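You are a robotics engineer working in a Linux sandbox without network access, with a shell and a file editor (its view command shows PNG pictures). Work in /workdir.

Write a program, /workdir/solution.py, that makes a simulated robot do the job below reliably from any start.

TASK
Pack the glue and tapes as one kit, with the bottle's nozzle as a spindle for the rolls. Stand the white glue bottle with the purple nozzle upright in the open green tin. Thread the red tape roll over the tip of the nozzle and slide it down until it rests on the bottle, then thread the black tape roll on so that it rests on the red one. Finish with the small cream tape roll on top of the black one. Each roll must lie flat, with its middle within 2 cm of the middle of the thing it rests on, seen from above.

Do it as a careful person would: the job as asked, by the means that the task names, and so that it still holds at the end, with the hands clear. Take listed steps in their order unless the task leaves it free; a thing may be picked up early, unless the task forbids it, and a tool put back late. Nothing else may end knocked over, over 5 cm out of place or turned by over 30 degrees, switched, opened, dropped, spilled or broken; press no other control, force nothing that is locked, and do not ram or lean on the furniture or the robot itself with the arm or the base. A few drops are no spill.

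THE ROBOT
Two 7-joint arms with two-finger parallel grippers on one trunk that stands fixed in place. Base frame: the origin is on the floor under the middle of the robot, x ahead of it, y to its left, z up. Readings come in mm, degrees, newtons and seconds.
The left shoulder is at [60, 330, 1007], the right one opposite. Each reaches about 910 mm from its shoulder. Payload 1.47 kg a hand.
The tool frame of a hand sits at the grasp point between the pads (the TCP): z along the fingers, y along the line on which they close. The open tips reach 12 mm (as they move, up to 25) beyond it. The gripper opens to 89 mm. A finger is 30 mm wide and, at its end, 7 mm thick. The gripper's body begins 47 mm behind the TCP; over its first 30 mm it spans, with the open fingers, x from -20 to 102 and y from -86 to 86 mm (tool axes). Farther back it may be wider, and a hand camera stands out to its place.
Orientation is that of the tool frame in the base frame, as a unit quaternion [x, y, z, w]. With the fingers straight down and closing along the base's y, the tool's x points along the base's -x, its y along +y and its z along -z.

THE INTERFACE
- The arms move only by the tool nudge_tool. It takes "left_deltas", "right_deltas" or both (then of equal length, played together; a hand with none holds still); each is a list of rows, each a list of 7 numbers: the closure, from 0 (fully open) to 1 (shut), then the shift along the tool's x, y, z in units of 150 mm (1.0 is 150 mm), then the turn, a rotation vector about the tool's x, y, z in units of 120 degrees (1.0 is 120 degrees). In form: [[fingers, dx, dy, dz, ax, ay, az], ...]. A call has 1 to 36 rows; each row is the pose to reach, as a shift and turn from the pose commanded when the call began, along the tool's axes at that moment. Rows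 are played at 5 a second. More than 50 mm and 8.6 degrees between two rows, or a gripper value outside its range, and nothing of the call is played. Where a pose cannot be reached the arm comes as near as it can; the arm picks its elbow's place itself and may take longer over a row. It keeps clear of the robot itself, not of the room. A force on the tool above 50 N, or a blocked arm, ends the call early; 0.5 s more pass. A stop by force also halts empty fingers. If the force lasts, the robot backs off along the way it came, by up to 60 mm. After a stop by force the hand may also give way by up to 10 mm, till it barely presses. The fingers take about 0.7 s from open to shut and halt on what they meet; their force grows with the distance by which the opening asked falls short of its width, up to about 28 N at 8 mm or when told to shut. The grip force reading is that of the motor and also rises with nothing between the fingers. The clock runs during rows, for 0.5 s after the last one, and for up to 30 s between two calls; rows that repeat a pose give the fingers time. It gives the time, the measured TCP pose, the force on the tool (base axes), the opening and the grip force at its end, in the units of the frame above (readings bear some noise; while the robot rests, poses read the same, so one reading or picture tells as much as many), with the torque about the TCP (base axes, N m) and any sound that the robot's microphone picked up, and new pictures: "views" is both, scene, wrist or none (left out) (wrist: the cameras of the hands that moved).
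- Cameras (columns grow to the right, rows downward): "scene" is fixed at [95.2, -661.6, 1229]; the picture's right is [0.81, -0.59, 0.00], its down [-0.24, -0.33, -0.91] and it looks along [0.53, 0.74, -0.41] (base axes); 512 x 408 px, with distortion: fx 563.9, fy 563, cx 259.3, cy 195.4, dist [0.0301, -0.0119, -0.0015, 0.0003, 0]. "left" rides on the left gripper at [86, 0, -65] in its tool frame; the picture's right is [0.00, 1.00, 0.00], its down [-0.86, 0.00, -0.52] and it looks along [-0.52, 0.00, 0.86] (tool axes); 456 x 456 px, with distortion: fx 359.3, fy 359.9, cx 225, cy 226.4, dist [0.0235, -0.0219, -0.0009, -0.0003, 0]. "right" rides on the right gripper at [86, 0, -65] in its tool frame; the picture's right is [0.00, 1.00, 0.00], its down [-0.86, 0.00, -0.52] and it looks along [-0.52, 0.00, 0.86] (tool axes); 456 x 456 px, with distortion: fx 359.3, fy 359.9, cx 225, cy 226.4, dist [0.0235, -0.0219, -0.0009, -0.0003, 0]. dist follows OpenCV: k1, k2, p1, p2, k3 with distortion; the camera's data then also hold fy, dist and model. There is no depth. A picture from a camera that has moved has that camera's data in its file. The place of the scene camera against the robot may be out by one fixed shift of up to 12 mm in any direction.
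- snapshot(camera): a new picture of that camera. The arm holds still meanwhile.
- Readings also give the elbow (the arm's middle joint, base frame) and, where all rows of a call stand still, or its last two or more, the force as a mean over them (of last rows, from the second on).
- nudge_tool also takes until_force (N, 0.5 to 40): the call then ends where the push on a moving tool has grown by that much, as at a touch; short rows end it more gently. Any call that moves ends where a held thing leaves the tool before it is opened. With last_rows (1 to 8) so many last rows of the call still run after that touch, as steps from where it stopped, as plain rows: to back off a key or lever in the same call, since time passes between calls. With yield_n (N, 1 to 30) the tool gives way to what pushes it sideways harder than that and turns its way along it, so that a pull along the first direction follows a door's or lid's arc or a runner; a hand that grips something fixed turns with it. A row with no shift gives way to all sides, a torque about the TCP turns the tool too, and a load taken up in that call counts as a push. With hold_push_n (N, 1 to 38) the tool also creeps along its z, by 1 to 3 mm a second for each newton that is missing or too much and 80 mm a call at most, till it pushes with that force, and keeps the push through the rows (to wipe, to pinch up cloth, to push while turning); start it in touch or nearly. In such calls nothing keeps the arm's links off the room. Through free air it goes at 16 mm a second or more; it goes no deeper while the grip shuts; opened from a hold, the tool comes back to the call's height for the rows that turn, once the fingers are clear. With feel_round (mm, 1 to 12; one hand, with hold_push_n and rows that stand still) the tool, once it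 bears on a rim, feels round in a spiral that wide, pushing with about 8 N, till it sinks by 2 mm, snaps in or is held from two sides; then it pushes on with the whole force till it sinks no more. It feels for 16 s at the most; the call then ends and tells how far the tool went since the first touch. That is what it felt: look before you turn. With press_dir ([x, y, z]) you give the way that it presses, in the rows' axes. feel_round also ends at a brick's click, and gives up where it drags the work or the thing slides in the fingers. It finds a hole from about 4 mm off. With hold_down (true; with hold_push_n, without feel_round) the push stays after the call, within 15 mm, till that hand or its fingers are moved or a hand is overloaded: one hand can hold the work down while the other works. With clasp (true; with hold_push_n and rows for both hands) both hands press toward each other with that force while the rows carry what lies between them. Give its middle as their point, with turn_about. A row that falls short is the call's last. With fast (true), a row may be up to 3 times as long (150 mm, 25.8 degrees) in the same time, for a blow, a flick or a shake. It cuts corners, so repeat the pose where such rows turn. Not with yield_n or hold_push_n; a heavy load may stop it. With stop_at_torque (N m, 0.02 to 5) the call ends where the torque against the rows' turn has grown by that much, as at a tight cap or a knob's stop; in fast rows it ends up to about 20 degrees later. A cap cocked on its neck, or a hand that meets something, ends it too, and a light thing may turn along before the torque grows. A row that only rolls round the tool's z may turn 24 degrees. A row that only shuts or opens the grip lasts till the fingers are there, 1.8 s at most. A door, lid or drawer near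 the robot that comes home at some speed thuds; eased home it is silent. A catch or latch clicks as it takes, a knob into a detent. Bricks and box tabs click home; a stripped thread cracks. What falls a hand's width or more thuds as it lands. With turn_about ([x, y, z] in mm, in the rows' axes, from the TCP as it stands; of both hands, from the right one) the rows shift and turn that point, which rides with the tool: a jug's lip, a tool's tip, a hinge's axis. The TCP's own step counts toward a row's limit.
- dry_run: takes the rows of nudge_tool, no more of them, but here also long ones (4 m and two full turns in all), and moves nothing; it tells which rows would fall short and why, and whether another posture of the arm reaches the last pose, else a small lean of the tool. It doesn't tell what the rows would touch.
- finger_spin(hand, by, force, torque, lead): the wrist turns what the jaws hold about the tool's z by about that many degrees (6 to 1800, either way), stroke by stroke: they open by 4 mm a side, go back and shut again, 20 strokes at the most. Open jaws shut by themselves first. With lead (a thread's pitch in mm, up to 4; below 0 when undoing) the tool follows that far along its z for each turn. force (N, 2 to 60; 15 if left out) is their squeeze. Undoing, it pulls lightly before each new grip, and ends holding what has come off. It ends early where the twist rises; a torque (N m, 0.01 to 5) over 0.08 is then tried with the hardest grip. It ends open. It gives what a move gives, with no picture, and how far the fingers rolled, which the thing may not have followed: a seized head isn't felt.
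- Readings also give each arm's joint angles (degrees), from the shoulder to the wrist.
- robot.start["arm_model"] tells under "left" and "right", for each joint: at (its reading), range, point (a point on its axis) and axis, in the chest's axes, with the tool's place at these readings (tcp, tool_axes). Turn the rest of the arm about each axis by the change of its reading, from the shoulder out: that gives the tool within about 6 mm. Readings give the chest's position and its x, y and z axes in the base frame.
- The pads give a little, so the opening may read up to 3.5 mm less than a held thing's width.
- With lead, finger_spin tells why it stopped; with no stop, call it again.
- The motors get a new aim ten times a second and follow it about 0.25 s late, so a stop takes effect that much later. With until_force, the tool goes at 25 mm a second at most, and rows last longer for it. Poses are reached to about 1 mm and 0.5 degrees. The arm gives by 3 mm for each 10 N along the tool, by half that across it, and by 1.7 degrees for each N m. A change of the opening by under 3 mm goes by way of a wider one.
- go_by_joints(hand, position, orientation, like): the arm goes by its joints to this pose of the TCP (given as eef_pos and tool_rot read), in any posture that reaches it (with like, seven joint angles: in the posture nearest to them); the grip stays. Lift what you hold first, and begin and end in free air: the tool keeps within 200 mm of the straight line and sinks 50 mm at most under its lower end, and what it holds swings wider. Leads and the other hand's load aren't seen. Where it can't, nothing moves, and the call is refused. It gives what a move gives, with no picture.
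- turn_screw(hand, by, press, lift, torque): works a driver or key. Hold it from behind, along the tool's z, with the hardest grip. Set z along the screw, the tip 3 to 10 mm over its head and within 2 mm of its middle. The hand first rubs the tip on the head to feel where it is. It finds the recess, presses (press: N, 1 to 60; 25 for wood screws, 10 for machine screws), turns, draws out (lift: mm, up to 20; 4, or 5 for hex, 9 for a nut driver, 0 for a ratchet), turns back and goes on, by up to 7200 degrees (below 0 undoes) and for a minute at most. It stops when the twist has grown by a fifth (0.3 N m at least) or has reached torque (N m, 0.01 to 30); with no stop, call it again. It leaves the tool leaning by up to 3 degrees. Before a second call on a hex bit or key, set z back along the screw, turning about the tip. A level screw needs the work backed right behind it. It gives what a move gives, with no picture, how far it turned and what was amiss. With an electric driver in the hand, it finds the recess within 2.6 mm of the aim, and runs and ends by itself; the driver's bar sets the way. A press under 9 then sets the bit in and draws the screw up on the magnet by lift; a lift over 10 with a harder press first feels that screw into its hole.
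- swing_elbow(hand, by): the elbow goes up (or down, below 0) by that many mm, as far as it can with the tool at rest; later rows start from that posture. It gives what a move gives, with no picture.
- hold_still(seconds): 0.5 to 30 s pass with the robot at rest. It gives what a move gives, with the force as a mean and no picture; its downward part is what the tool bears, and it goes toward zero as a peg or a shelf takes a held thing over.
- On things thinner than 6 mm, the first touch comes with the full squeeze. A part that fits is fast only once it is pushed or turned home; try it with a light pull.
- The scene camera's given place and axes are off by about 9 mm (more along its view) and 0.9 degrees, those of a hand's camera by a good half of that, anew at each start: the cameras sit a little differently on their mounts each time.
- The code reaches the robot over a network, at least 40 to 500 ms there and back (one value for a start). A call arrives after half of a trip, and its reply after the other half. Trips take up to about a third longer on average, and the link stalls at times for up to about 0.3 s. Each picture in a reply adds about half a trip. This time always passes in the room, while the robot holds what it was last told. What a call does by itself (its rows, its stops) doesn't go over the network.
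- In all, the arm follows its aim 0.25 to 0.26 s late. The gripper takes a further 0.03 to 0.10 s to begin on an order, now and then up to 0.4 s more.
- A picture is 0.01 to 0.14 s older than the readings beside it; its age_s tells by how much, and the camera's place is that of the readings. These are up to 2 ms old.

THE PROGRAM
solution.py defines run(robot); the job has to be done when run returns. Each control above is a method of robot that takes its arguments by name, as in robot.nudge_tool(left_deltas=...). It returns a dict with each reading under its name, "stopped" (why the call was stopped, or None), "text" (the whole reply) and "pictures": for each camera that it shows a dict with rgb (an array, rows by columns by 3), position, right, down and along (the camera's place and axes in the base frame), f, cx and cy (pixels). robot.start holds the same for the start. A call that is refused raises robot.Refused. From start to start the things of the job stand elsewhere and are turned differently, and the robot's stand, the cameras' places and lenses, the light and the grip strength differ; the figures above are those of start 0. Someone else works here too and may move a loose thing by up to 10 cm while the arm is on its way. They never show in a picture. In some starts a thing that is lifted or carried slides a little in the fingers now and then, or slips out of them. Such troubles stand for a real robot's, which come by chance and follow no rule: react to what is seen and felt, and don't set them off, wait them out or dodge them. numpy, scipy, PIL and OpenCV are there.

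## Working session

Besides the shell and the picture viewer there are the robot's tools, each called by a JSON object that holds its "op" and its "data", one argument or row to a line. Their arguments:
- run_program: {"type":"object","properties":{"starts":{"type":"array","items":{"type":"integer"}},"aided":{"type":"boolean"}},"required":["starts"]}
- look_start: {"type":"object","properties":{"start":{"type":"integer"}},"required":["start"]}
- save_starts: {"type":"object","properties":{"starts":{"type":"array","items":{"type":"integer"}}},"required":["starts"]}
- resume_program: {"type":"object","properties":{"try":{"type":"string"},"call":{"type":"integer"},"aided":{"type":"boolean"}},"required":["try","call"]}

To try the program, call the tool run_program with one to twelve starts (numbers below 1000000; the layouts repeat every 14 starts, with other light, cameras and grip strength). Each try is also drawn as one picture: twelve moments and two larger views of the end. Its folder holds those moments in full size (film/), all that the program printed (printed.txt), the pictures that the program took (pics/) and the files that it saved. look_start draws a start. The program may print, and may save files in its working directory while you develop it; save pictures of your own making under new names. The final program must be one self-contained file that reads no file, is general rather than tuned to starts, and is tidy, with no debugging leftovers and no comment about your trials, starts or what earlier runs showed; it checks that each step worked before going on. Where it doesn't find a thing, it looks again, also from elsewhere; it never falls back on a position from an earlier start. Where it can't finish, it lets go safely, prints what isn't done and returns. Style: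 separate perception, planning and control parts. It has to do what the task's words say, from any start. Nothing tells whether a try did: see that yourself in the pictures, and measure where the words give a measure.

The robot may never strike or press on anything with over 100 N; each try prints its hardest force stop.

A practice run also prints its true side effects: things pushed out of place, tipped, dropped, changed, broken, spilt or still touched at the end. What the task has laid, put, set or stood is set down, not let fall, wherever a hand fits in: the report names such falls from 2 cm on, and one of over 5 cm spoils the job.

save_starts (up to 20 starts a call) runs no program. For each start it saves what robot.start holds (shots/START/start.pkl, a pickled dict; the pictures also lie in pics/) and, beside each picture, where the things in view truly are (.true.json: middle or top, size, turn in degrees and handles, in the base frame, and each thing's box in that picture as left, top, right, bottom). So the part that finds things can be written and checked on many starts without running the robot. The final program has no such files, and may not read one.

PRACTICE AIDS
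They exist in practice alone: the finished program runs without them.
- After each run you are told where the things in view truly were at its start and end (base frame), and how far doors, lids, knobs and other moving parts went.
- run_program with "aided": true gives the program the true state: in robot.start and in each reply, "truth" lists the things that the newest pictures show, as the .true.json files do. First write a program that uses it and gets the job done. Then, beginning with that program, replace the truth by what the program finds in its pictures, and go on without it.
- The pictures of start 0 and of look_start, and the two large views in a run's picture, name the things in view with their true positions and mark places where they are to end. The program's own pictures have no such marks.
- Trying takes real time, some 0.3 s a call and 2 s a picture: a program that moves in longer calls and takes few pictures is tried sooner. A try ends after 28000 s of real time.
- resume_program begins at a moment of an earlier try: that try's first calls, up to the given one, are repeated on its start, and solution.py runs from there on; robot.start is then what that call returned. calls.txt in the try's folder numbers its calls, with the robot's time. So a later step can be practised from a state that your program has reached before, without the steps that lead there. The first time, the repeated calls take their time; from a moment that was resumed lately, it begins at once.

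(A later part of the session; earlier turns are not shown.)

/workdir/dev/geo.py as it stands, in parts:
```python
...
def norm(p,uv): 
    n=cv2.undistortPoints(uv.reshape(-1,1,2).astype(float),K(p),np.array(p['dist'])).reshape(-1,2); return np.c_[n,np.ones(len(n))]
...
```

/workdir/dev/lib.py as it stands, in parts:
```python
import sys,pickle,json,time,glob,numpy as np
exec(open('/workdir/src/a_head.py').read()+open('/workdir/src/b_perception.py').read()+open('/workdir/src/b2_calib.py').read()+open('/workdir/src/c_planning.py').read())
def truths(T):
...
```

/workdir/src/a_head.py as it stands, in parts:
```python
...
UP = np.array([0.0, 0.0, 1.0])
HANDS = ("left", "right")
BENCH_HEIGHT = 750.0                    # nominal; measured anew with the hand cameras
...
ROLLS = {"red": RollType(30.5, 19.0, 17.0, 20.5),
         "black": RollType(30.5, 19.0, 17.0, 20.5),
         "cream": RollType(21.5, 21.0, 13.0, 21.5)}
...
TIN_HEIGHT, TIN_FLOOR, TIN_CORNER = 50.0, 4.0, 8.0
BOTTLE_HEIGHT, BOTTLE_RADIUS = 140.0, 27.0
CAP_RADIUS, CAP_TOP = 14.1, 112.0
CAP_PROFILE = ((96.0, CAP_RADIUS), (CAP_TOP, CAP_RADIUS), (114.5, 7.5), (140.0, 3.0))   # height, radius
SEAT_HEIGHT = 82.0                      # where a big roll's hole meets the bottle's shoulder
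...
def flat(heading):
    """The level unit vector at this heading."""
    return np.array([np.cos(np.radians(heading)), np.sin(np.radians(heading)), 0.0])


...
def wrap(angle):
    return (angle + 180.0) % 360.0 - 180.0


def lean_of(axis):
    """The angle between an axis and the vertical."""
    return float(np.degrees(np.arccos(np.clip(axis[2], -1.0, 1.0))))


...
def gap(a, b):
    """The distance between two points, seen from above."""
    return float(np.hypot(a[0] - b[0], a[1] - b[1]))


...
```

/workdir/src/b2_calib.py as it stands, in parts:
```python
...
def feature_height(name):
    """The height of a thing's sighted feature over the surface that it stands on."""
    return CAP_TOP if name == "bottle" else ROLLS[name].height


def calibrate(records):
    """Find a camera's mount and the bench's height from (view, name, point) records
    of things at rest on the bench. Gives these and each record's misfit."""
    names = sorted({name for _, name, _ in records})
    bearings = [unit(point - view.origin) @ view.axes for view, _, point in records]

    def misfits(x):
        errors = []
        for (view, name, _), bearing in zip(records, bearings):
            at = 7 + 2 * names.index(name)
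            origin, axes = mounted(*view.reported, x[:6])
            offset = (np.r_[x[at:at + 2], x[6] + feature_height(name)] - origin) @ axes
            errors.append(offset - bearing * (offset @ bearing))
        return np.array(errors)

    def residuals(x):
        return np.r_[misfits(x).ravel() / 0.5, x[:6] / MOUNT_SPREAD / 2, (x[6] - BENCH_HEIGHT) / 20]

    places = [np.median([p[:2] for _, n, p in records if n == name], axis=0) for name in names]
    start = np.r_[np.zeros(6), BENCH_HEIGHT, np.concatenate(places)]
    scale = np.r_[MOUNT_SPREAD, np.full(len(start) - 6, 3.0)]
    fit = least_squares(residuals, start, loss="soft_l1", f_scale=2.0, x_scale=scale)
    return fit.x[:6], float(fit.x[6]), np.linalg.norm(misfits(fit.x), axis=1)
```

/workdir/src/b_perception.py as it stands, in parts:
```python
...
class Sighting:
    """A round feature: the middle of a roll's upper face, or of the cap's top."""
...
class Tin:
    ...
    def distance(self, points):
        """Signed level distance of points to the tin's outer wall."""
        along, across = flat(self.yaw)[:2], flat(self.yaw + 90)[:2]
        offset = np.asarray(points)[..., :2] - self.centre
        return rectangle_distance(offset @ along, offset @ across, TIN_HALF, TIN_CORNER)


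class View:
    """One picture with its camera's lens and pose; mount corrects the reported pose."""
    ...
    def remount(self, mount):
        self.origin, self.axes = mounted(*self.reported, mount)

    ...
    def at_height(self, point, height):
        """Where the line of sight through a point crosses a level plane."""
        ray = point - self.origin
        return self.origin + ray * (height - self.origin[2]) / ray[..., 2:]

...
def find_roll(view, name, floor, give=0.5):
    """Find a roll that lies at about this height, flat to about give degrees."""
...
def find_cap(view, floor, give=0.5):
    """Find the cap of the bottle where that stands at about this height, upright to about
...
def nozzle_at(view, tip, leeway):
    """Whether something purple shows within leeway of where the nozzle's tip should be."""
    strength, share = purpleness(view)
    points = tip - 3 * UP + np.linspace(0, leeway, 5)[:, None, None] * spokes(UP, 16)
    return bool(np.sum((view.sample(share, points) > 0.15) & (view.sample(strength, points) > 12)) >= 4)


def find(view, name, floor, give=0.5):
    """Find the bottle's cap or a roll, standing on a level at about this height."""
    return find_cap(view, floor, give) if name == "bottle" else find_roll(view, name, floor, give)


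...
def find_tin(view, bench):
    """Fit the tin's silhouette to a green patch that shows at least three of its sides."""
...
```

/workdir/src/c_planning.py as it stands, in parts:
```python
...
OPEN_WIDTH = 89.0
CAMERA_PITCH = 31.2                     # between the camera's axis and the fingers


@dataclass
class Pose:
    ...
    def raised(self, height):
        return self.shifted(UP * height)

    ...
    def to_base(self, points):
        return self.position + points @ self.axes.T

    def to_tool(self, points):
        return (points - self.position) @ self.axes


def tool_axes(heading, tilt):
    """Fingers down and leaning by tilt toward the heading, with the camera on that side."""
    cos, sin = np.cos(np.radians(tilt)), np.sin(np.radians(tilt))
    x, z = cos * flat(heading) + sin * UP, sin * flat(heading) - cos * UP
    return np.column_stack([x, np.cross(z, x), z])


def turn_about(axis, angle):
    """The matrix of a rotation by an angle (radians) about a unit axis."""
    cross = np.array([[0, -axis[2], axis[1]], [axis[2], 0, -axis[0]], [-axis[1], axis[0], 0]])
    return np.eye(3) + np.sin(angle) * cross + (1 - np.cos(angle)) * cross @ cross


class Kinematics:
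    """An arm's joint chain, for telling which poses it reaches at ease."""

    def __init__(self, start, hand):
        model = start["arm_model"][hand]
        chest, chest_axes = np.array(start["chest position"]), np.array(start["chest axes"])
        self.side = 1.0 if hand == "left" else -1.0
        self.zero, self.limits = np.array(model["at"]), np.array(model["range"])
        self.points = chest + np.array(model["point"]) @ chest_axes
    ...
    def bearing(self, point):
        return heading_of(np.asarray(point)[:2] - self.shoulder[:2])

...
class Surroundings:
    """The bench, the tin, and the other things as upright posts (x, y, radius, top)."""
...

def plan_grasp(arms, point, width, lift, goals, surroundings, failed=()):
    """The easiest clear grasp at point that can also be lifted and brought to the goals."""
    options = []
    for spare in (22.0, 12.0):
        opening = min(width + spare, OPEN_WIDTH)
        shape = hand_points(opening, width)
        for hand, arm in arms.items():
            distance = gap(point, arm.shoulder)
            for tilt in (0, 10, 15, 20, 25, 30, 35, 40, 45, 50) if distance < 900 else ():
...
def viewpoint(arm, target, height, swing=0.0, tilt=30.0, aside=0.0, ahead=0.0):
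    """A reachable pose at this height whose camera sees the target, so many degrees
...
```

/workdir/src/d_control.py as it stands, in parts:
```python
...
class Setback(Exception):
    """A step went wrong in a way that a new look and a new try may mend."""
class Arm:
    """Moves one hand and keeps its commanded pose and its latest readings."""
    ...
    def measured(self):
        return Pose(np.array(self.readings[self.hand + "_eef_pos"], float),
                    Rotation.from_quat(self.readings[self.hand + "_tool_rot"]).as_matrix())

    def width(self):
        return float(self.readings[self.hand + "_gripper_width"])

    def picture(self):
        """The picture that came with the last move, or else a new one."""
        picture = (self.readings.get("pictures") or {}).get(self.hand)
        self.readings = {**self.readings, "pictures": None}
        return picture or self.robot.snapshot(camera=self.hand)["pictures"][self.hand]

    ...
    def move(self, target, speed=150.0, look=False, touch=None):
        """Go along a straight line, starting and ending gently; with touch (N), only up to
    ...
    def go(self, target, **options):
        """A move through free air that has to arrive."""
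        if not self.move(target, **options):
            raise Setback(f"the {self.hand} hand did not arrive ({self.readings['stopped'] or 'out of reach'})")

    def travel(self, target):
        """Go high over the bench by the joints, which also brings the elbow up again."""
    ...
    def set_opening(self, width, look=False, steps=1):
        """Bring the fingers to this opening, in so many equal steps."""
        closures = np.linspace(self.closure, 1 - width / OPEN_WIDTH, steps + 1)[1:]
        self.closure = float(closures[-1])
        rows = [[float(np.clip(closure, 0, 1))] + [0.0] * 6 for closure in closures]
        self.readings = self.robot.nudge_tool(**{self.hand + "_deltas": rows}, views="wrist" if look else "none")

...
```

View /workdir/viz/a.png

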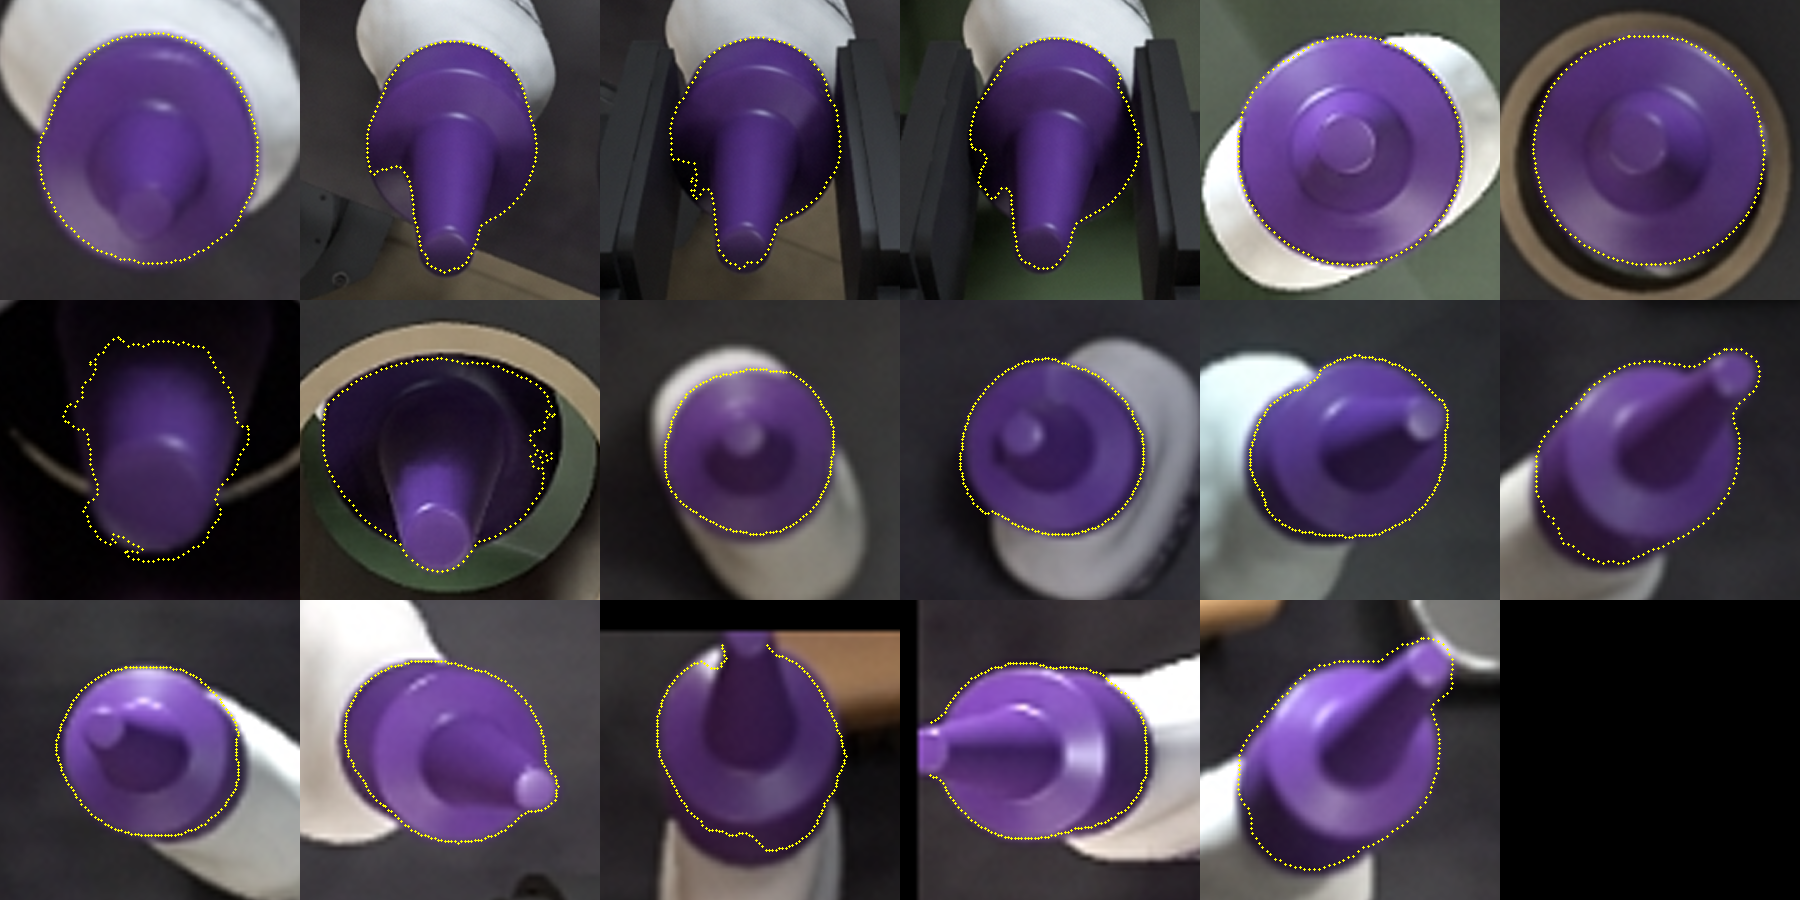

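```bash
cd /workdir; cat > src/e_job.py <<'EOF'


# ======================================================================================
# The job
# ======================================================================================

STEPS = ("bottle", "red", "black", "cream")
TITLES = {"bottle": "standing the glue bottle in the tin",
          "red": "threading the red roll onto the bottle",
          "black": "threading the black roll onto the red one",
          "cream": "laying the cream roll on the black one"}
SURVEY_SPOTS = ((620, 255, 0, 30), (560, 40, -20, 35), (720, 330, 0, 35), (520, 400, 20, 20),
                (700, 120, -15, 35), (470, 170, 0, 20))     # x, y, heading, tilt of the left hand
SURVEY_HEIGHT, TRAVEL_HEIGHT, CARRY_HEIGHT = 320.0, 250.0, 160.0     # over the bench
TOUCH_FORCE = 2.0
MOST_SETBACKS = 12


class Scout:
    """Keeps track of where the things are, with the hand cameras."""

    def __init__(self, arms):
        self.arms = arms
        self.mounts = {hand: np.zeros(6) for hand in HANDS}
        self.bench = BENCH_HEIGHT
        self.loose = {}                 # the last sighting of each thing that is not packed yet
        self.packed = []
        self.spindle = None             # the top of the cap, once the bottle stands in the tin
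        self.tin = None

    def view(self, arm):
        return View(arm.picture(), self.mounts[arm.hand])

    def take_turn(self, hand):
        """Park the other hand and lift this one to where it can travel."""
        for other in self.arms.values():
            if other.hand != hand:
                self.park(other)
        self.arms[hand].rise(self.bench + TRAVEL_HEIGHT)
        return self.arms[hand]

    def park(self, arm):
        place = Pose(np.array([430.0, arm.kinematics.side * 400, self.bench + SURVEY_HEIGHT]), tool_axes(0, 20))
        if np.linalg.norm(arm.pose.position - place.position) > 20:
            arm.rise(self.bench + TRAVEL_HEIGHT)
            arm.travel(place)

    def note(self, view):
        """Remember the tin and all loose things that a view shows on the bench."""
        self.tin = find_tin(view, self.bench) or self.tin
        seen = {name: find(view, name, self.bench) for name in STEPS if name not in self.packed}
        seen = {name: self.grounded(view, name, sighting) for name, sighting in seen.items() if sighting}
        self.loose.update(seen)
        return seen

    def floor_at(self, point):
        return self.bench + (TIN_FLOOR if self.tin and self.tin.distance(point) < 0 else 0.0)

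    def grounded(self, view, name, sighting):
        """A sighting moved along its line of sight to the height that its support gives it."""
        height = self.floor_at(sighting.point) + feature_height(name)
        return Sighting(view.at_height(sighting.point, height), UP, sighting.support)

    def survey_from(self, arm, spot):
        x, y, heading, tilt = spot
        side = arm.kinematics.side
        arm.travel(Pose(np.array([x, side * y, self.bench + SURVEY_HEIGHT]), tool_axes(side * heading, tilt)))
        self.note(self.view(arm))

    def search(self, found):
        """Look over the bench from one place after another until found() holds."""
        for spot in SURVEY_SPOTS:
            for hand in HANDS:
                if found():
                    return
                self.survey_from(self.take_turn(hand), spot)
        if not found():
            raise Setback("not all things are to be seen")

    def calibrate(self, hand):
        """Measure the camera's mount by looking at the nearest roll from several sides."""
        arm = self.take_turn(hand)
        home = (580.0, arm.kinematics.side * 200)
        for _ in range(3):
            target = min((s.point for name, s in self.loose.items() if name != "bottle"), key=lambda p: gap(p, home))
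            records = []
            for height, *angles in CALIBRATION_VIEWS:
                pose = viewpoint(arm.kinematics, target, self.bench + height, *angles)
                if pose is not None and arm.move(pose, look=True):
                    view = View(arm.picture())
                    found = ((name, find_roll(view, name, self.bench)) for name in ROLLS)
                    records += [(view, name, s.point) for name, s in found if s and s.support > 0.8]
                    self.note(view)
            if len(records) >= 4:
                mount, bench, misfits = calibrate(records, self.bench)
                if misfits.max() < 1.0:
                    self.mounts[hand], self.bench = mount, bench
                    view.remount(mount)
                    self.note(view)
                    return
        raise Setback(f"the {hand} camera could not be calibrated")

    def watch(self, arm, name):
        """Where a loose thing is now; if it has moved, where it comes to rest. None if unseen."""
        for _ in range(8):
            last = self.loose.get(name)
            seen = self.note(self.view(arm)).get(name)
            if seen is None or (last and gap(seen.point, last.point) < 3):
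                return seen
        return None

    def surroundings(self, without):
        posts = [(*s.point[:2], ROLLS[name].radius, s.point[2])
                 for name, s in self.loose.items() if name not in (without, "bottle")]
        bottle = self.spindle if self.packed else None if without == "bottle" else self.loose["bottle"].point
        if bottle is not None:
            posts += [(*bottle[:2], ROLLS["red"].radius, self.seat(len(self.packed))),
                      (*bottle[:2], CAP_RADIUS, self.seat(0) + BOTTLE_HEIGHT)]
        return Surroundings(self.bench, self.tin, posts)

    def seat(self, step):
        """The height at which the thing of this step comes to rest."""
        below = [SEAT_HEIGHT] + [ROLLS[name].height for name in STEPS[1:]]
        return self.bench + TIN_FLOOR + sum(below[:step])


@dataclass
class Hold:
    """A thing in a hand, with its sighted feature and its axis in the tool's frame."""
    name: str
    arm: Arm
    grasp: Grasp
    point: np.ndarray
    axis: np.ndarray

    def foot(self):
        """Where the middle of the thing's underside is now."""
        return self.arm.measured().to_base(self.point - self.axis * feature_height(self.name))

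    def pose(self, foot, heading):
        """The tool's pose that holds the thing upright with its underside's middle at foot."""
        axes = tool_axes(heading, self.grasp.tilt)
        axes = turn_onto(axes @ self.axis, UP) @ axes
        return Pose(foot + UP * feature_height(self.name) - axes @ self.point, axes)

    def check(self):
        if self.arm.width() < 0.6 * self.grasp.width:
            raise Setback(f"the {self.name} one is not between the fingers")

    def update(self, view):
        """Measure anew how the thing sits in the fingers."""
        self.check()
        tool = self.arm.measured()
        seen = find(view, self.name, tool.to_base(self.point)[2] - feature_height(self.name), give=15.0)
        if seen and np.linalg.norm(tool.to_tool(seen.point) - self.point) < 25:
            self.point, self.axis = tool.to_tool(seen.point), seen.axis @ tool.axes
        else:
            print("hold unseen", self.name)


class Job:
    def __init__(self, robot):
        self.arms = {hand: Arm(robot, hand) for hand in HANDS}
        self.scout = Scout(self.arms)
        self.hold = None
        self.failed = []                # grasps that came to nothing in the current step

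    def run(self):
        scout = self.scout
        for arm in self.arms.values():
            scout.survey_from(arm, SURVEY_SPOTS[0])
        scout.search(lambda: scout.tin and len(scout.loose) == len(STEPS))
        for hand in HANDS:
            scout.calibrate(hand)
        setbacks = 0
        while len(scout.packed) < len(STEPS) and setbacks < MOST_SETBACKS:
            name = STEPS[len(scout.packed)]
            try:
                self.pick(name)
                arm = self.hold.arm
                self.stand() if name == "bottle" else self.thread()
                self.review(arm, name)
                self.failed = []
            except Setback as setback:
                print(f"While {TITLES[name]}: {setback}.")
                setbacks += 1
                self.let_go()

    # --- picking up ---

    def pick(self, name):
        scout = self.scout
        scout.search(lambda: name in scout.loose)
        for _ in range(5):
            grasp = self.plan(name)
            arm = scout.take_turn(grasp.hand)
            if self.approach(arm, name, grasp):
                break
        else:
            raise Setback("it does not keep still")
        arm.set_opening(0.0)
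        tool = arm.measured()
        self.hold = Hold(name, arm, grasp, tool.to_tool(scout.loose.pop(name).point), UP @ tool.axes)
        if abs(arm.width() - grasp.width) > 4:
            self.failed.append(grasp)
            raise Setback("the fingers did not close on it properly")
        arm.go(arm.pose.raised(TIN_HEIGHT + 20), speed=80.0, look=True)
        self.hold.update(scout.view(arm))

    def plan(self, name):
        scout = self.scout
        middle = np.r_[scout.tin.centre, 0.0] if name == "bottle" else scout.spindle * [1, 1, 0]
        rise = grip_height(name)
        goals = [middle + UP * (height + rise) for height in
                 (scout.seat(STEPS.index(name)), scout.bench + (80 if name == "bottle" else CARRY_HEIGHT))]
        grasp = plan_grasp({hand: arm.kinematics for hand, arm in self.arms.items()},
                           grip_point(name, scout.loose[name]), grip_width(name), 120.0, goals,
                           scout.surroundings(name), self.failed)
        if grasp is None:
            del scout.loose[name]
            raise Setback("no hand can get at it")
        return grasp

    def approach(self, arm, name, grasp):
        """Bring the open fingers down round a thing, looking on the way.
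        Tells whether it is still where the grasp was planned for."""
        scout = self.scout
        planned = scout.loose[name].point
        pose = grasp.pose(grip_point(name, scout.loose[name]))
        arm.set_opening(grasp.opening)
        arm.travel(pose.raised(scout.bench + TRAVEL_HEIGHT - pose.position[2]))
        for height in (60.0, 0.0, None):
            last = scout.loose[name].point
            seen = scout.watch(arm, name)
            if seen is None:
                del scout.loose[name]
                raise Setback("it is no longer where it was")
            if gap(seen.point, planned) > 10:
                return False
            if height is None:
                return gap(seen.point, last) < 3
            pose = grasp.pose(grip_point(name, seen))
            if height:
                arm.go(pose.raised(height), look=True)
            elif not arm.move(pose, speed=25.0, look=True, touch=3.0):
                if arm.pose.position[2] > pose.position[2] + 4:
                    self.failed.append(grasp)
                    raise Setback("the fingers met something on the way down")
                arm.go(arm.pose.raised(2.0), look=True)

    # --- putting in place ---

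    def carry(self, foot, short=0.0, speed=130.0):
        """Bring the held thing's underside to a point, or so far short of it; look from there."""
        hold, arm = self.hold, self.hold.arm
        heading = arm.kinematics.bearing(foot)
        pose = hold.pose(foot - short * flat(heading), heading)
        arm.rise(pose.position[2])
        arrived = arm.move(pose, speed, look=True)
        hold.check()
        if not arrived:
            raise Setback("the hand could not get there")
        view = self.scout.view(arm)
        hold.update(view)
        return view

    def aim(self, place, short, locate):
        """Carry the held thing up to a place and find that with locate(view), from higher
        up if need be; follow it if it has moved. Gives the place."""
        for _ in range(6):
            for back, up in ((0, 0), (40, 90), (130, 110)):
                seen = locate(self.carry(place + UP * up, short + back))
                if seen is not None:
                    break
            else:
                raise Setback("the place for it is not to be seen")
            moved, place = gap(seen, place), np.r_[seen[:2], place[2]]
            if moved < 6 and up == 0:
                return place
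        raise Setback("the place for it does not keep still")

    def lower(self, foot, heading, speed):
        """Lower the held thing until it touches; gives the height of its underside then."""
        hold, arm = self.hold, self.hold.arm
        touched = not arm.move(hold.pose(foot, heading), speed, touch=TOUCH_FORCE)
        hold.check()
        return hold.foot()[2] if touched else None

    def release(self):
        hold, arm = self.hold, self.hold.arm
        self.hold = None
        arm.set_opening(min(arm.width() + 22, OPEN_WIDTH), steps=4)
        arm.rise(arm.pose.position[2] + 70, speed=60.0)

    def stand(self):
        """Stand the held bottle in the middle of the tin."""
        scout, hold = self.scout, self.hold

        def locate(view):
            tin = find_tin(view, scout.bench)
            scout.tin = tin or scout.tin
            return tin and tin.centre

        place = self.aim(np.r_[scout.tin.centre, scout.bench + TIN_HEIGHT + 20], 0.0, locate)
        heading, floor = hold.arm.kinematics.bearing(place), scout.seat(0)
        height = self.lower(np.r_[place[:2], floor + 12], heading, 25.0) or self.lower(np.r_[place[:2], floor - 12], heading, 10.0)
        if height is None or abs(height - floor) > 9:
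            raise Setback("it did not come down on the floor of the tin")
        scout.spindle = np.r_[hold.foot()[:2], floor + CAP_TOP]
        self.release()

    def thread(self):
        """Slide the held roll down the nozzle until it rests."""
        scout, hold, arm = self.scout, self.hold, self.hold.arm
        seat, floor = scout.seat(len(scout.packed)), scout.seat(0)
        short = 55 + 0.6 * max(0, hold.grasp.tilt - 25)

        def locate(view):
            scout.tin = find_tin(view, scout.bench) or scout.tin
            if hold.name == "cream":
                ring = find_roll(view, "black", seat - ROLLS["black"].height, give=5.0)
                return ring and view.at_height(ring.point, seat)
            cap = find_cap(view, floor)
            return cap and view.at_height(cap.point, floor + CAP_TOP)

        for attempt in range(6):
            place = self.aim(np.r_[scout.spindle[:2], scout.bench + CARRY_HEIGHT], short, locate)
            scout.spindle = np.r_[place[:2], floor + CAP_TOP]
            heading = arm.kinematics.bearing(place)
            arm.move(hold.pose(place, heading), speed=60.0)
            hold.check()
            if self.lower(np.r_[place[:2], max(floor + CAP_TOP + 5, seat + 6)], heading, 25.0) is None:
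                view = scout.view(arm)
                hold.update(view)
                if nozzle_at(view, scout.spindle + UP * (BOTTLE_HEIGHT - CAP_TOP), 4.0):
                    drift = (arm.measured().position - arm.pose.position) * [1, 1, 0]
                    height = self.lower(np.r_[place[:2], seat - 10] - drift, heading, 10.0)
                    print("thread", hold.name, attempt, height and round(height - seat, 1), drift.round(1))
                    if height is not None and abs(height - seat) < 7:
                        return self.release()
                else:
                    print("no nozzle")
            arm.rise(hold.pose(place, heading).position[2], speed=40.0)
        raise Setback("it does not go onto the nozzle")

    # --- checking and giving way ---

    def review(self, arm, name):
        """Look whether the thing just put down is in its place."""
        scout = self.scout
        step = STEPS.index(name)
        for swing in (0, 25, -25):
            pose = viewpoint(arm.kinematics, scout.spindle, scout.bench + 215, swing, 15.0, ahead=-4.0)
            if pose is None:
                continue
            arm.go(pose, look=True)
            view = scout.view(arm)
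            scout.note(view) if False else None
            scout.tin = find_tin(view, scout.bench) or scout.tin
            seen = find(view, name, scout.seat(step), give=0.5 if name == "bottle" else 10.0)
            if seen:
                height = scout.seat(step) + feature_height(name)
                point = view.at_height(seen.point, height)
                print("review", name, round(gap(point, scout.spindle), 1), round(seen.point[2] - height, 1), round(lean_of(seen.axis), 1), round(seen.support, 2))
                if name == "bottle":
                    scout.spindle = point
                if scout.tin.distance(point) < -15 and gap(point, scout.spindle) < 12 and lean_of(seen.axis) < 10:
                    scout.packed.append(name)
                    return
        raise Setback("it is not seen in its place")

    def let_go(self):
        """Set down whatever is still held, and bring the hand up."""
        if self.hold:
            arm = self.hold.arm
            self.hold = None
            if arm.width() > 10:
                raise RuntimeError("holding")
            arm.set_opening(60)


def run(robot):
    job = Job(robot)
    try:
        job.run()
    except (Setback, RuntimeError) as setback:
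        print(f"Gave up: {setback}.")
    for arm in job.arms.values():
        job.scout.park(arm)
    for name in STEPS[len(job.scout.packed):]:
        print(f"Not done: {TITLES[name]}.")
EOF
python - <<'EOF'
s=open('/workdir/src/c_planning.py').read()
s=s.replace('''class Kinematics:''','''def turn_onto(start, end):
    """The matrix of the least rotation that takes one unit vector to another."""
    axis = np.cross(start, end)
    sine = np.linalg.norm(axis)
    return turn_about(axis / max(sine, 1e-9), np.arctan2(sine, start @ end))


class Kinematics:''',1)
s=s.replace('''def plan_grasp(''','''def grip_width(name):
    return 2 * (CAP_RADIUS + 0.8 if name == "bottle" else ROLLS[name].radius)


def grip_height(name):
    """How far above a thing's underside the fingers end."""
    return CAP_PROFILE[0][0] - 3 if name == "bottle" else 3.0


def grip_point(name, sighting):
    return sighting.point + sighting.axis * (grip_height(name) - feature_height(name))


def plan_grasp(''',1)
s=s.replace('''CAMERA_PITCH = 31.2                     # between the camera's axis and the fingers
''','''CAMERA_PITCH = 31.2                     # between the camera's axis and the fingers
CALIBRATION_VIEWS = ((290, 0, 25, 0, 10), (200, -40, 30, 14, 0), (200, 0, 10, -12, -5),
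                     (200, 40, 30, -14, 8), (200, 0, 42, 10, -12))       # arguments of viewpoint
''')
open('/workdir/src/c_planning.py','w').write(s)
s=open('/workdir/src/b2_calib.py').read()
s=s.replace("def calibrate(records):","def calibrate(records, bench):").replace("(x[6] - BENCH_HEIGHT) / 20]","(x[6] - bench) / 4]").replace("np.zeros(6), BENCH_HEIGHT,","np.zeros(6), bench,")
open('/workdir/src/b2_calib.py','w').write(s)
EOF
cat > dev/wrap.py <<'EOF'



# ---------------- development recorder (not part of the solution) ----------------
import pickle as _pk, traceback as _tb, builtins as _bi
_run = run
_trace = open('trace.txt', 'w')
def print(*a):
    _bi.print(*a); _bi.print('>>>', *a, file=_trace, flush=True)
def note(*a):
    _bi.print('...', *a, file=_trace, flush=True)
class _Rec:
    def __init__(s, r):
        s.r = r; s.start = r.start; s.Refused = r.Refused; s.log = []; s.n = 0; s.last = dict(r.start); s.prev = None
    def __getattr__(s, name):
        f = getattr(s.r, name)
        def call(**k):
            s.n += 1
            try: o = f(**k)
            except s.Refused as e:
                note(f'#{s.n} {name} REFUSED {e}'); raise
            s.last.update(o)
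            h = k.get('hand') or k.get('camera') or ('left' if 'left_deltas' in k else 'right')
            if h not in ('left', 'right'): h = 'left'
            L = s.last
            fr = [x.name for x in _tb.extract_stack()[-7:-1] if x.name not in ('_play', '<genexpr>', 'run', 'move', 'go')]
            line = f"#{s.n} {'/'.join(fr[-3:])} {h[0]} t{L['time_s']} {[round(v) for v in L[h+'_eef_pos']]} w{L[h+'_gripper_width']} Fz{L[h+'_force'][2]}"
            if o.get('stopped'): line += ' STOP ' + o['stopped'][:70]
            line += ''.join(' ' + kk[:20] + ':' + str(v)[:100] for kk, v in o.items() if 'reach' in kk or 'sound' in kk or 'hear' in kk)
            if o.get('pictures'): line += ' pic'
            s.log.append(dict(L, n=s.n, call=name, hand=h, stack=fr, pictures=o.get('pictures') or {}, truth=o.get('truth'), text=o.get('text')))
            t = [x for x in o.get('truth') or [] if 'centre' in x and x['name'] in ('glue bottle', 'insulating tape', 'paper tape roll', 'battery tin')]
            t = ' | '.join(f"{x['name'][:3]} {[round(v) for v in x['centre']]} t{x.get('tilt')}" for x in t)
            if t and t != s.prev: line += '\n      T ' + t; s.prev = t
            _bi.print(line, file=_trace, flush=True)
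            return o
        return call
def run(robot):
    r = _Rec(robot)
    try: _run(r)
    finally:
        _pk.dump(r.log, open('log.pkl', 'wb')); _trace.flush()
EOF
cat > build.sh <<'EOF'
#!/bin/bash
cd /workdir
cat src/a_head.py src/b_perception.py src/b2_calib.py src/c_planning.py src/d_control.py src/e_job.py > solution.py
[ "$1" = dev ] && cat dev/wrap.py >> solution.py
python -c "import ast;ast.parse(open('solution.py').read())" && wc -l solution.py
EOF
chmod +x build.sh; ./build.sh dev
```

```text
1219 solution.py
```

{"op": "run_program", "data": {
  "starts": [0],
  "aided": true
}}

```text
start 0: the program ran to its end; ended at 233 s after 95 calls; force stops 0; side effects: none; picture: runs/008_start0/film.png
truly, at the start (base frame, mm): glue bottle middle [535.0, -128.0, 820.0], turned -100.0 degrees; battery tin top [597.0, 68.0, 754.0], turned 46.0 degrees; insulating tape middle [617.0, 265.0, 759.0], turned 96.0 degrees; insulating tape middle [733.0, 253.0, 759.0], turned 41.0 degrees; paper tape roll middle [610.0, -310.0, 760.0], turned 150.0 degrees; battery tin middle [597.0, 68.0, 775.0], turned 46.0 degrees
truly, at the end (base frame, mm): glue bottle middle [603.0, 70.0, 824.0], turned -87.0 degrees; battery tin top [597.0, 68.0, 754.0], turned 46.0 degrees; insulating tape middle [603.0, 70.0, 845.0], turned 77.0 degrees; insulating tape middle [603.0, 69.0, 864.0], turned 21.0 degrees; paper tape roll middle [602.0, 70.0, 884.0], turned -177.0 degrees; anticlockwise propeller middle [739.0, 685.0, 980.0], turned -90.0 degrees; front left motor middle [739.0, 685.0, 948.0], turned to 0.0 degrees (shut 0.0, open 360.0)
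truly, parts that move: transmitter power switch slides from 0 (shut) to 8 (open) mm: 0 at the start, 0 to 0 on the way, 0 at the end; roll trim slider slides from -8 (shut) to 8 (open) mm: -0 at the start, -0 to -0 on the way, -0 at the end; pitch stick turns from 0 (shut) to 24 (open) degrees: 0 at the start, 0 to 0 on the way, 0 at the end; yaw trim slider slides from -8 (shut) to 8 (open) mm: -0 at the start, -0 to -0 on the way, -0 at the end; pitch trim slider slides from -8 (shut) to 8 (open) mm: -0 at the start, -0 to -0 on the way, -0 at the end; roll gimbal turns from 0 (shut) to 24 (open) degrees: -0 at the start, -0 to -0 on the way, -0 at the end; throttle stick turns from -24 (shut) to 24 (open) degrees: -24 at the start, -24 to -24 on the way, -24 at the end; throttle trim slider slides from -8 (shut) to 8 (open) mm: -0 at the start, -0 to -0 on the way, -0 at the end
review bottle 5.4 0.2 1.3 0.98
thread red 0 -1.6 [ 1.1 -0.1 -0. ]
review red 0.5 -2.4 0.9 0.99
thread black 0 -1.6 [ 0.2 -0.2 -0. ]
review black 0.8 -2.4 0.3 1.0
hold unseen cream
hold unseen cream
thread cream 0 -1.2 [-0.4  0.2 -0. ]
review cream 0.4 -0.3 0.6 0.86
```

```bash
cd /workdir; grep -v '^      T' runs/008_start0/trace.txt | cut -c1-150 | sed -n 18,110p
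```

```text
#18 calibrate l t48.7 [611, 315, 951] w88.9 Fz-0.4 pic
#19 take_turn/park/rise l t53.9 [610, 316, 1002] w88.9 Fz-0.5
#20 take_turn/park/travel l t56.5 [430, 399, 1070] w88.9 Fz-0.6
#21 calibrate r t58.4 [528, -311, 1040] w88.7 Fz0.5 pic
#22 calibrate r t63.5 [617, -230, 951] w88.7 Fz-0.4 pic
#23 calibrate r t69.6 [659, -366, 950] w88.7 Fz-0.5 pic
#24 calibrate r t75.9 [594, -409, 951] w88.7 Fz-0.5 pic
#25 calibrate r t81.8 [586, -257, 949] w88.7 Fz-1.3 pic
#26 pick/take_turn/rise r t89.0 [585, -258, 1002] w88.7 Fz-0.6
#27 pick/approach/set_opening r t90.4 [586, -258, 1003] w52.1 Fz0.9
#28 pick/approach/travel r t93.0 [532, -128, 1001] w52.1 Fz-0.6
#29 watch/view/picture r t93.0 [532, -128, 1001] w52.1 Fz-0.6 pic
#30 watch/view/picture r t93.0 [532, -128, 1001] w52.1 Fz-0.6 pic
#31 pick/approach r t99.4 [529, -132, 931] w52.1 Fz0.0 pic
#32 pick/approach r t104.6 [530, -131, 873] w52.1 Fz0.4 pic
#33 <module>/pick/set_opening r t108.0 [530, -131, 873] w29.7 Fz0.2
#34 pick r t109.7 [529, -132, 943] w29.7 Fz-1.5 pic
#35 stand/aim/carry r t112.2 [592, 68, 940] w29.7 Fz-0.7 pic
#36 stand/lower r t115.6 [592, 63, 887] w29.7 Fz-1.9
#37 stand/lower r t117.7 [593, 64, 877] w29.7 Fz-0.1 STOP stopped in row 7 (right hand): the force on the tool changed by as muc
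#38 stand/release/set_opening r t119.6 [593, 64, 877] w51.8 Fz-0.3
#39 stand/release/rise r t121.5 [592, 63, 947] w51.8 Fz-0.2
#40 review r t122.7 [598, 68, 966] w51.8 Fz-0.1 pic
>>> review bottle 5.4 0.2 1.3 0.98
#41 take_turn/park/rise r t124.8 [598, 68, 1000] w51.8 Fz0.1
#42 take_turn/park/travel r t127.7 [430, -400, 1071] w51.8 Fz0.1
#43 pick/approach/set_opening l t128.8 [430, 400, 1070] w82.8 Fz0.5
#44 pick/approach/travel l t131.2 [613, 268, 1001] w82.8 Fz0.0
#45 watch/view/picture l t131.2 [613, 268, 1001] w82.8 Fz0.0 pic
#46 pick/approach l t135.2 [616, 267, 838] w82.8 Fz0.0 pic
#47 pick/approach l t139.4 [615, 265, 779] w82.8 Fz0.5 pic
#48 <module>/pick/set_opening l t142.7 [615, 265, 779] w60.4 Fz-0.8
#49 pick l t145.2 [615, 266, 847] w60.4 Fz-0.5 pic
#50 aim/carry/rise l t146.8 [613, 266, 939] w60.4 Fz-0.2
#51 thread/aim/carry l t149.2 [551, 94, 939] w60.4 Fz0.0 pic
#52 thread l t151.3 [601, 70, 939] w60.4 Fz0.0
#53 thread/lower l t153.6 [602, 71, 900] w60.4 Fz-0.6
#54 thread/view/picture l t153.6 [602, 71, 900] w60.4 Fz-0.6 pic
#55 thread/lower l t158.8 [601, 71, 864] w60.4 Fz0.4 STOP stopped in row 21 (left hand): the force on the tool changed by as muc
>>> thread red 0 -1.6 [ 1.1 -0.1 -0. ]
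#56 thread/release/set_opening l t160.3 [601, 71, 864] w82.6 Fz0.0
#57 thread/release/rise l t162.2 [600, 71, 934] w82.6 Fz0.5
#58 review l t163.3 [602, 70, 966] w82.6 Fz-0.3 pic
>>> review red 0.5 -2.4 0.9 0.99
#59 pick/take_turn/rise l t165.1 [603, 70, 1001] w82.6 Fz0.1
#60 pick/approach/set_opening l t166.0 [602, 70, 1000] w82.6 Fz0.8
#61 pick/approach/travel l t167.2 [730, 255, 1001] w82.6 Fz0.2
#62 watch/view/picture l t167.2 [730, 255, 1001] w82.6 Fz0.2 pic
#63 pick/approach l t170.2 [730, 255, 837] w82.6 Fz0.0 pic
#64 pick/approach l t173.7 [730, 253, 778] w82.6 Fz0.0 pic
#65 <module>/pick/set_opening l t176.1 [730, 253, 778] w60.3 Fz0.1
#66 pick l t177.8 [729, 254, 848] w60.3 Fz-0.4 pic
#67 aim/carry/rise l t179.4 [729, 254, 939] w60.3 Fz-0.1
#68 thread/aim/carry l t182.2 [549, 95, 938] w60.3 Fz-0.2 pic
#69 thread l t184.3 [601, 72, 938] w60.3 Fz-0.5
#70 thread/lower l t186.6 [600, 70, 899] w60.3 Fz-0.3
#71 thread/view/picture l t186.6 [600, 70, 899] w60.3 Fz-0.3 pic
#72 thread/lower l t189.9 [600, 71, 882] w60.3 Fz0.7 STOP stopped in row 11 (left hand): the force on the tool changed by as muc
>>> thread black 0 -1.6 [ 0.2 -0.2 -0. ]
#73 thread/release/set_opening l t191.6 [600, 71, 882] w82.5 Fz0.6
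#74 thread/release/rise l t193.5 [602, 71, 953] w82.5 Fz-0.5
#75 review l t194.6 [604, 69, 966] w82.5 Fz-0.3 pic
>>> review black 0.8 -2.4 0.3 1.0
#76 take_turn/park/rise l t196.7 [604, 71, 1001] w82.5 Fz-0.3
#77 take_turn/park/travel l t198.6 [430, 400, 1070] w82.5 Fz0.2
#78 pick/approach/set_opening r t200.5 [430, -400, 1071] w65.0 Fz-0.2
#79 pick/approach/travel r t202.1 [606, -311, 1001] w65.0 Fz0.0
#80 watch/view/picture r t202.1 [606, -311, 1001] w65.0 Fz0.0 pic
#81 pick/approach r t204.5 [606, -310, 841] w65.0 Fz0.4 pic
#82 pick/approach r t207.9 [606, -311, 781] w65.0 Fz-0.1 pic
#83 <module>/pick/set_opening r t209.7 [606, -311, 781] w41.4 Fz0.5
#84 pick r t211.5 [606, -310, 851] w41.4 Fz-0.2 pic
#85 aim/carry/rise r t213.2 [606, -310, 942] w41.4 Fz-0.8
#86 thread/aim/carry r t216.7 [555, 37, 942] w41.4 Fz0.9 pic
>>> hold unseen cream
#87 thread r t219.6 [599, 68, 941] w41.4 Fz-0.3
#88 thread/lower r t221.5 [599, 68, 910] w41.4 Fz0.1
#89 thread/view/picture r t221.5 [599, 68, 910] w41.4 Fz0.1 pic
>>> hold unseen cream
#90 thread/lower r t224.2 [600, 66, 904] w41.4 Fz-0.3 STOP stopped in row 6 (right hand): the force on the tool changed by as muc
>>> thread cream 0 -1.2 [-0.4  0.2 -0. ]
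#91 thread/release/set_opening r t226.2 [599, 67, 904] w63.3 Fz0.1
#92 thread/release/rise r t228.0 [599, 67, 975] w63.3 Fz0.2
#93 review r t228.9 [604, 71, 966] w63.3 Fz0.0 pic
>>> review cream 0.4 -0.3 0.6 0.86
#94 park/rise r t230.4 [602, 71, 1001] w63.3 Fz0.0
#95 <module>/park/travel r t232.6 [429, -400, 1071] w63.3 Fz1.2
```

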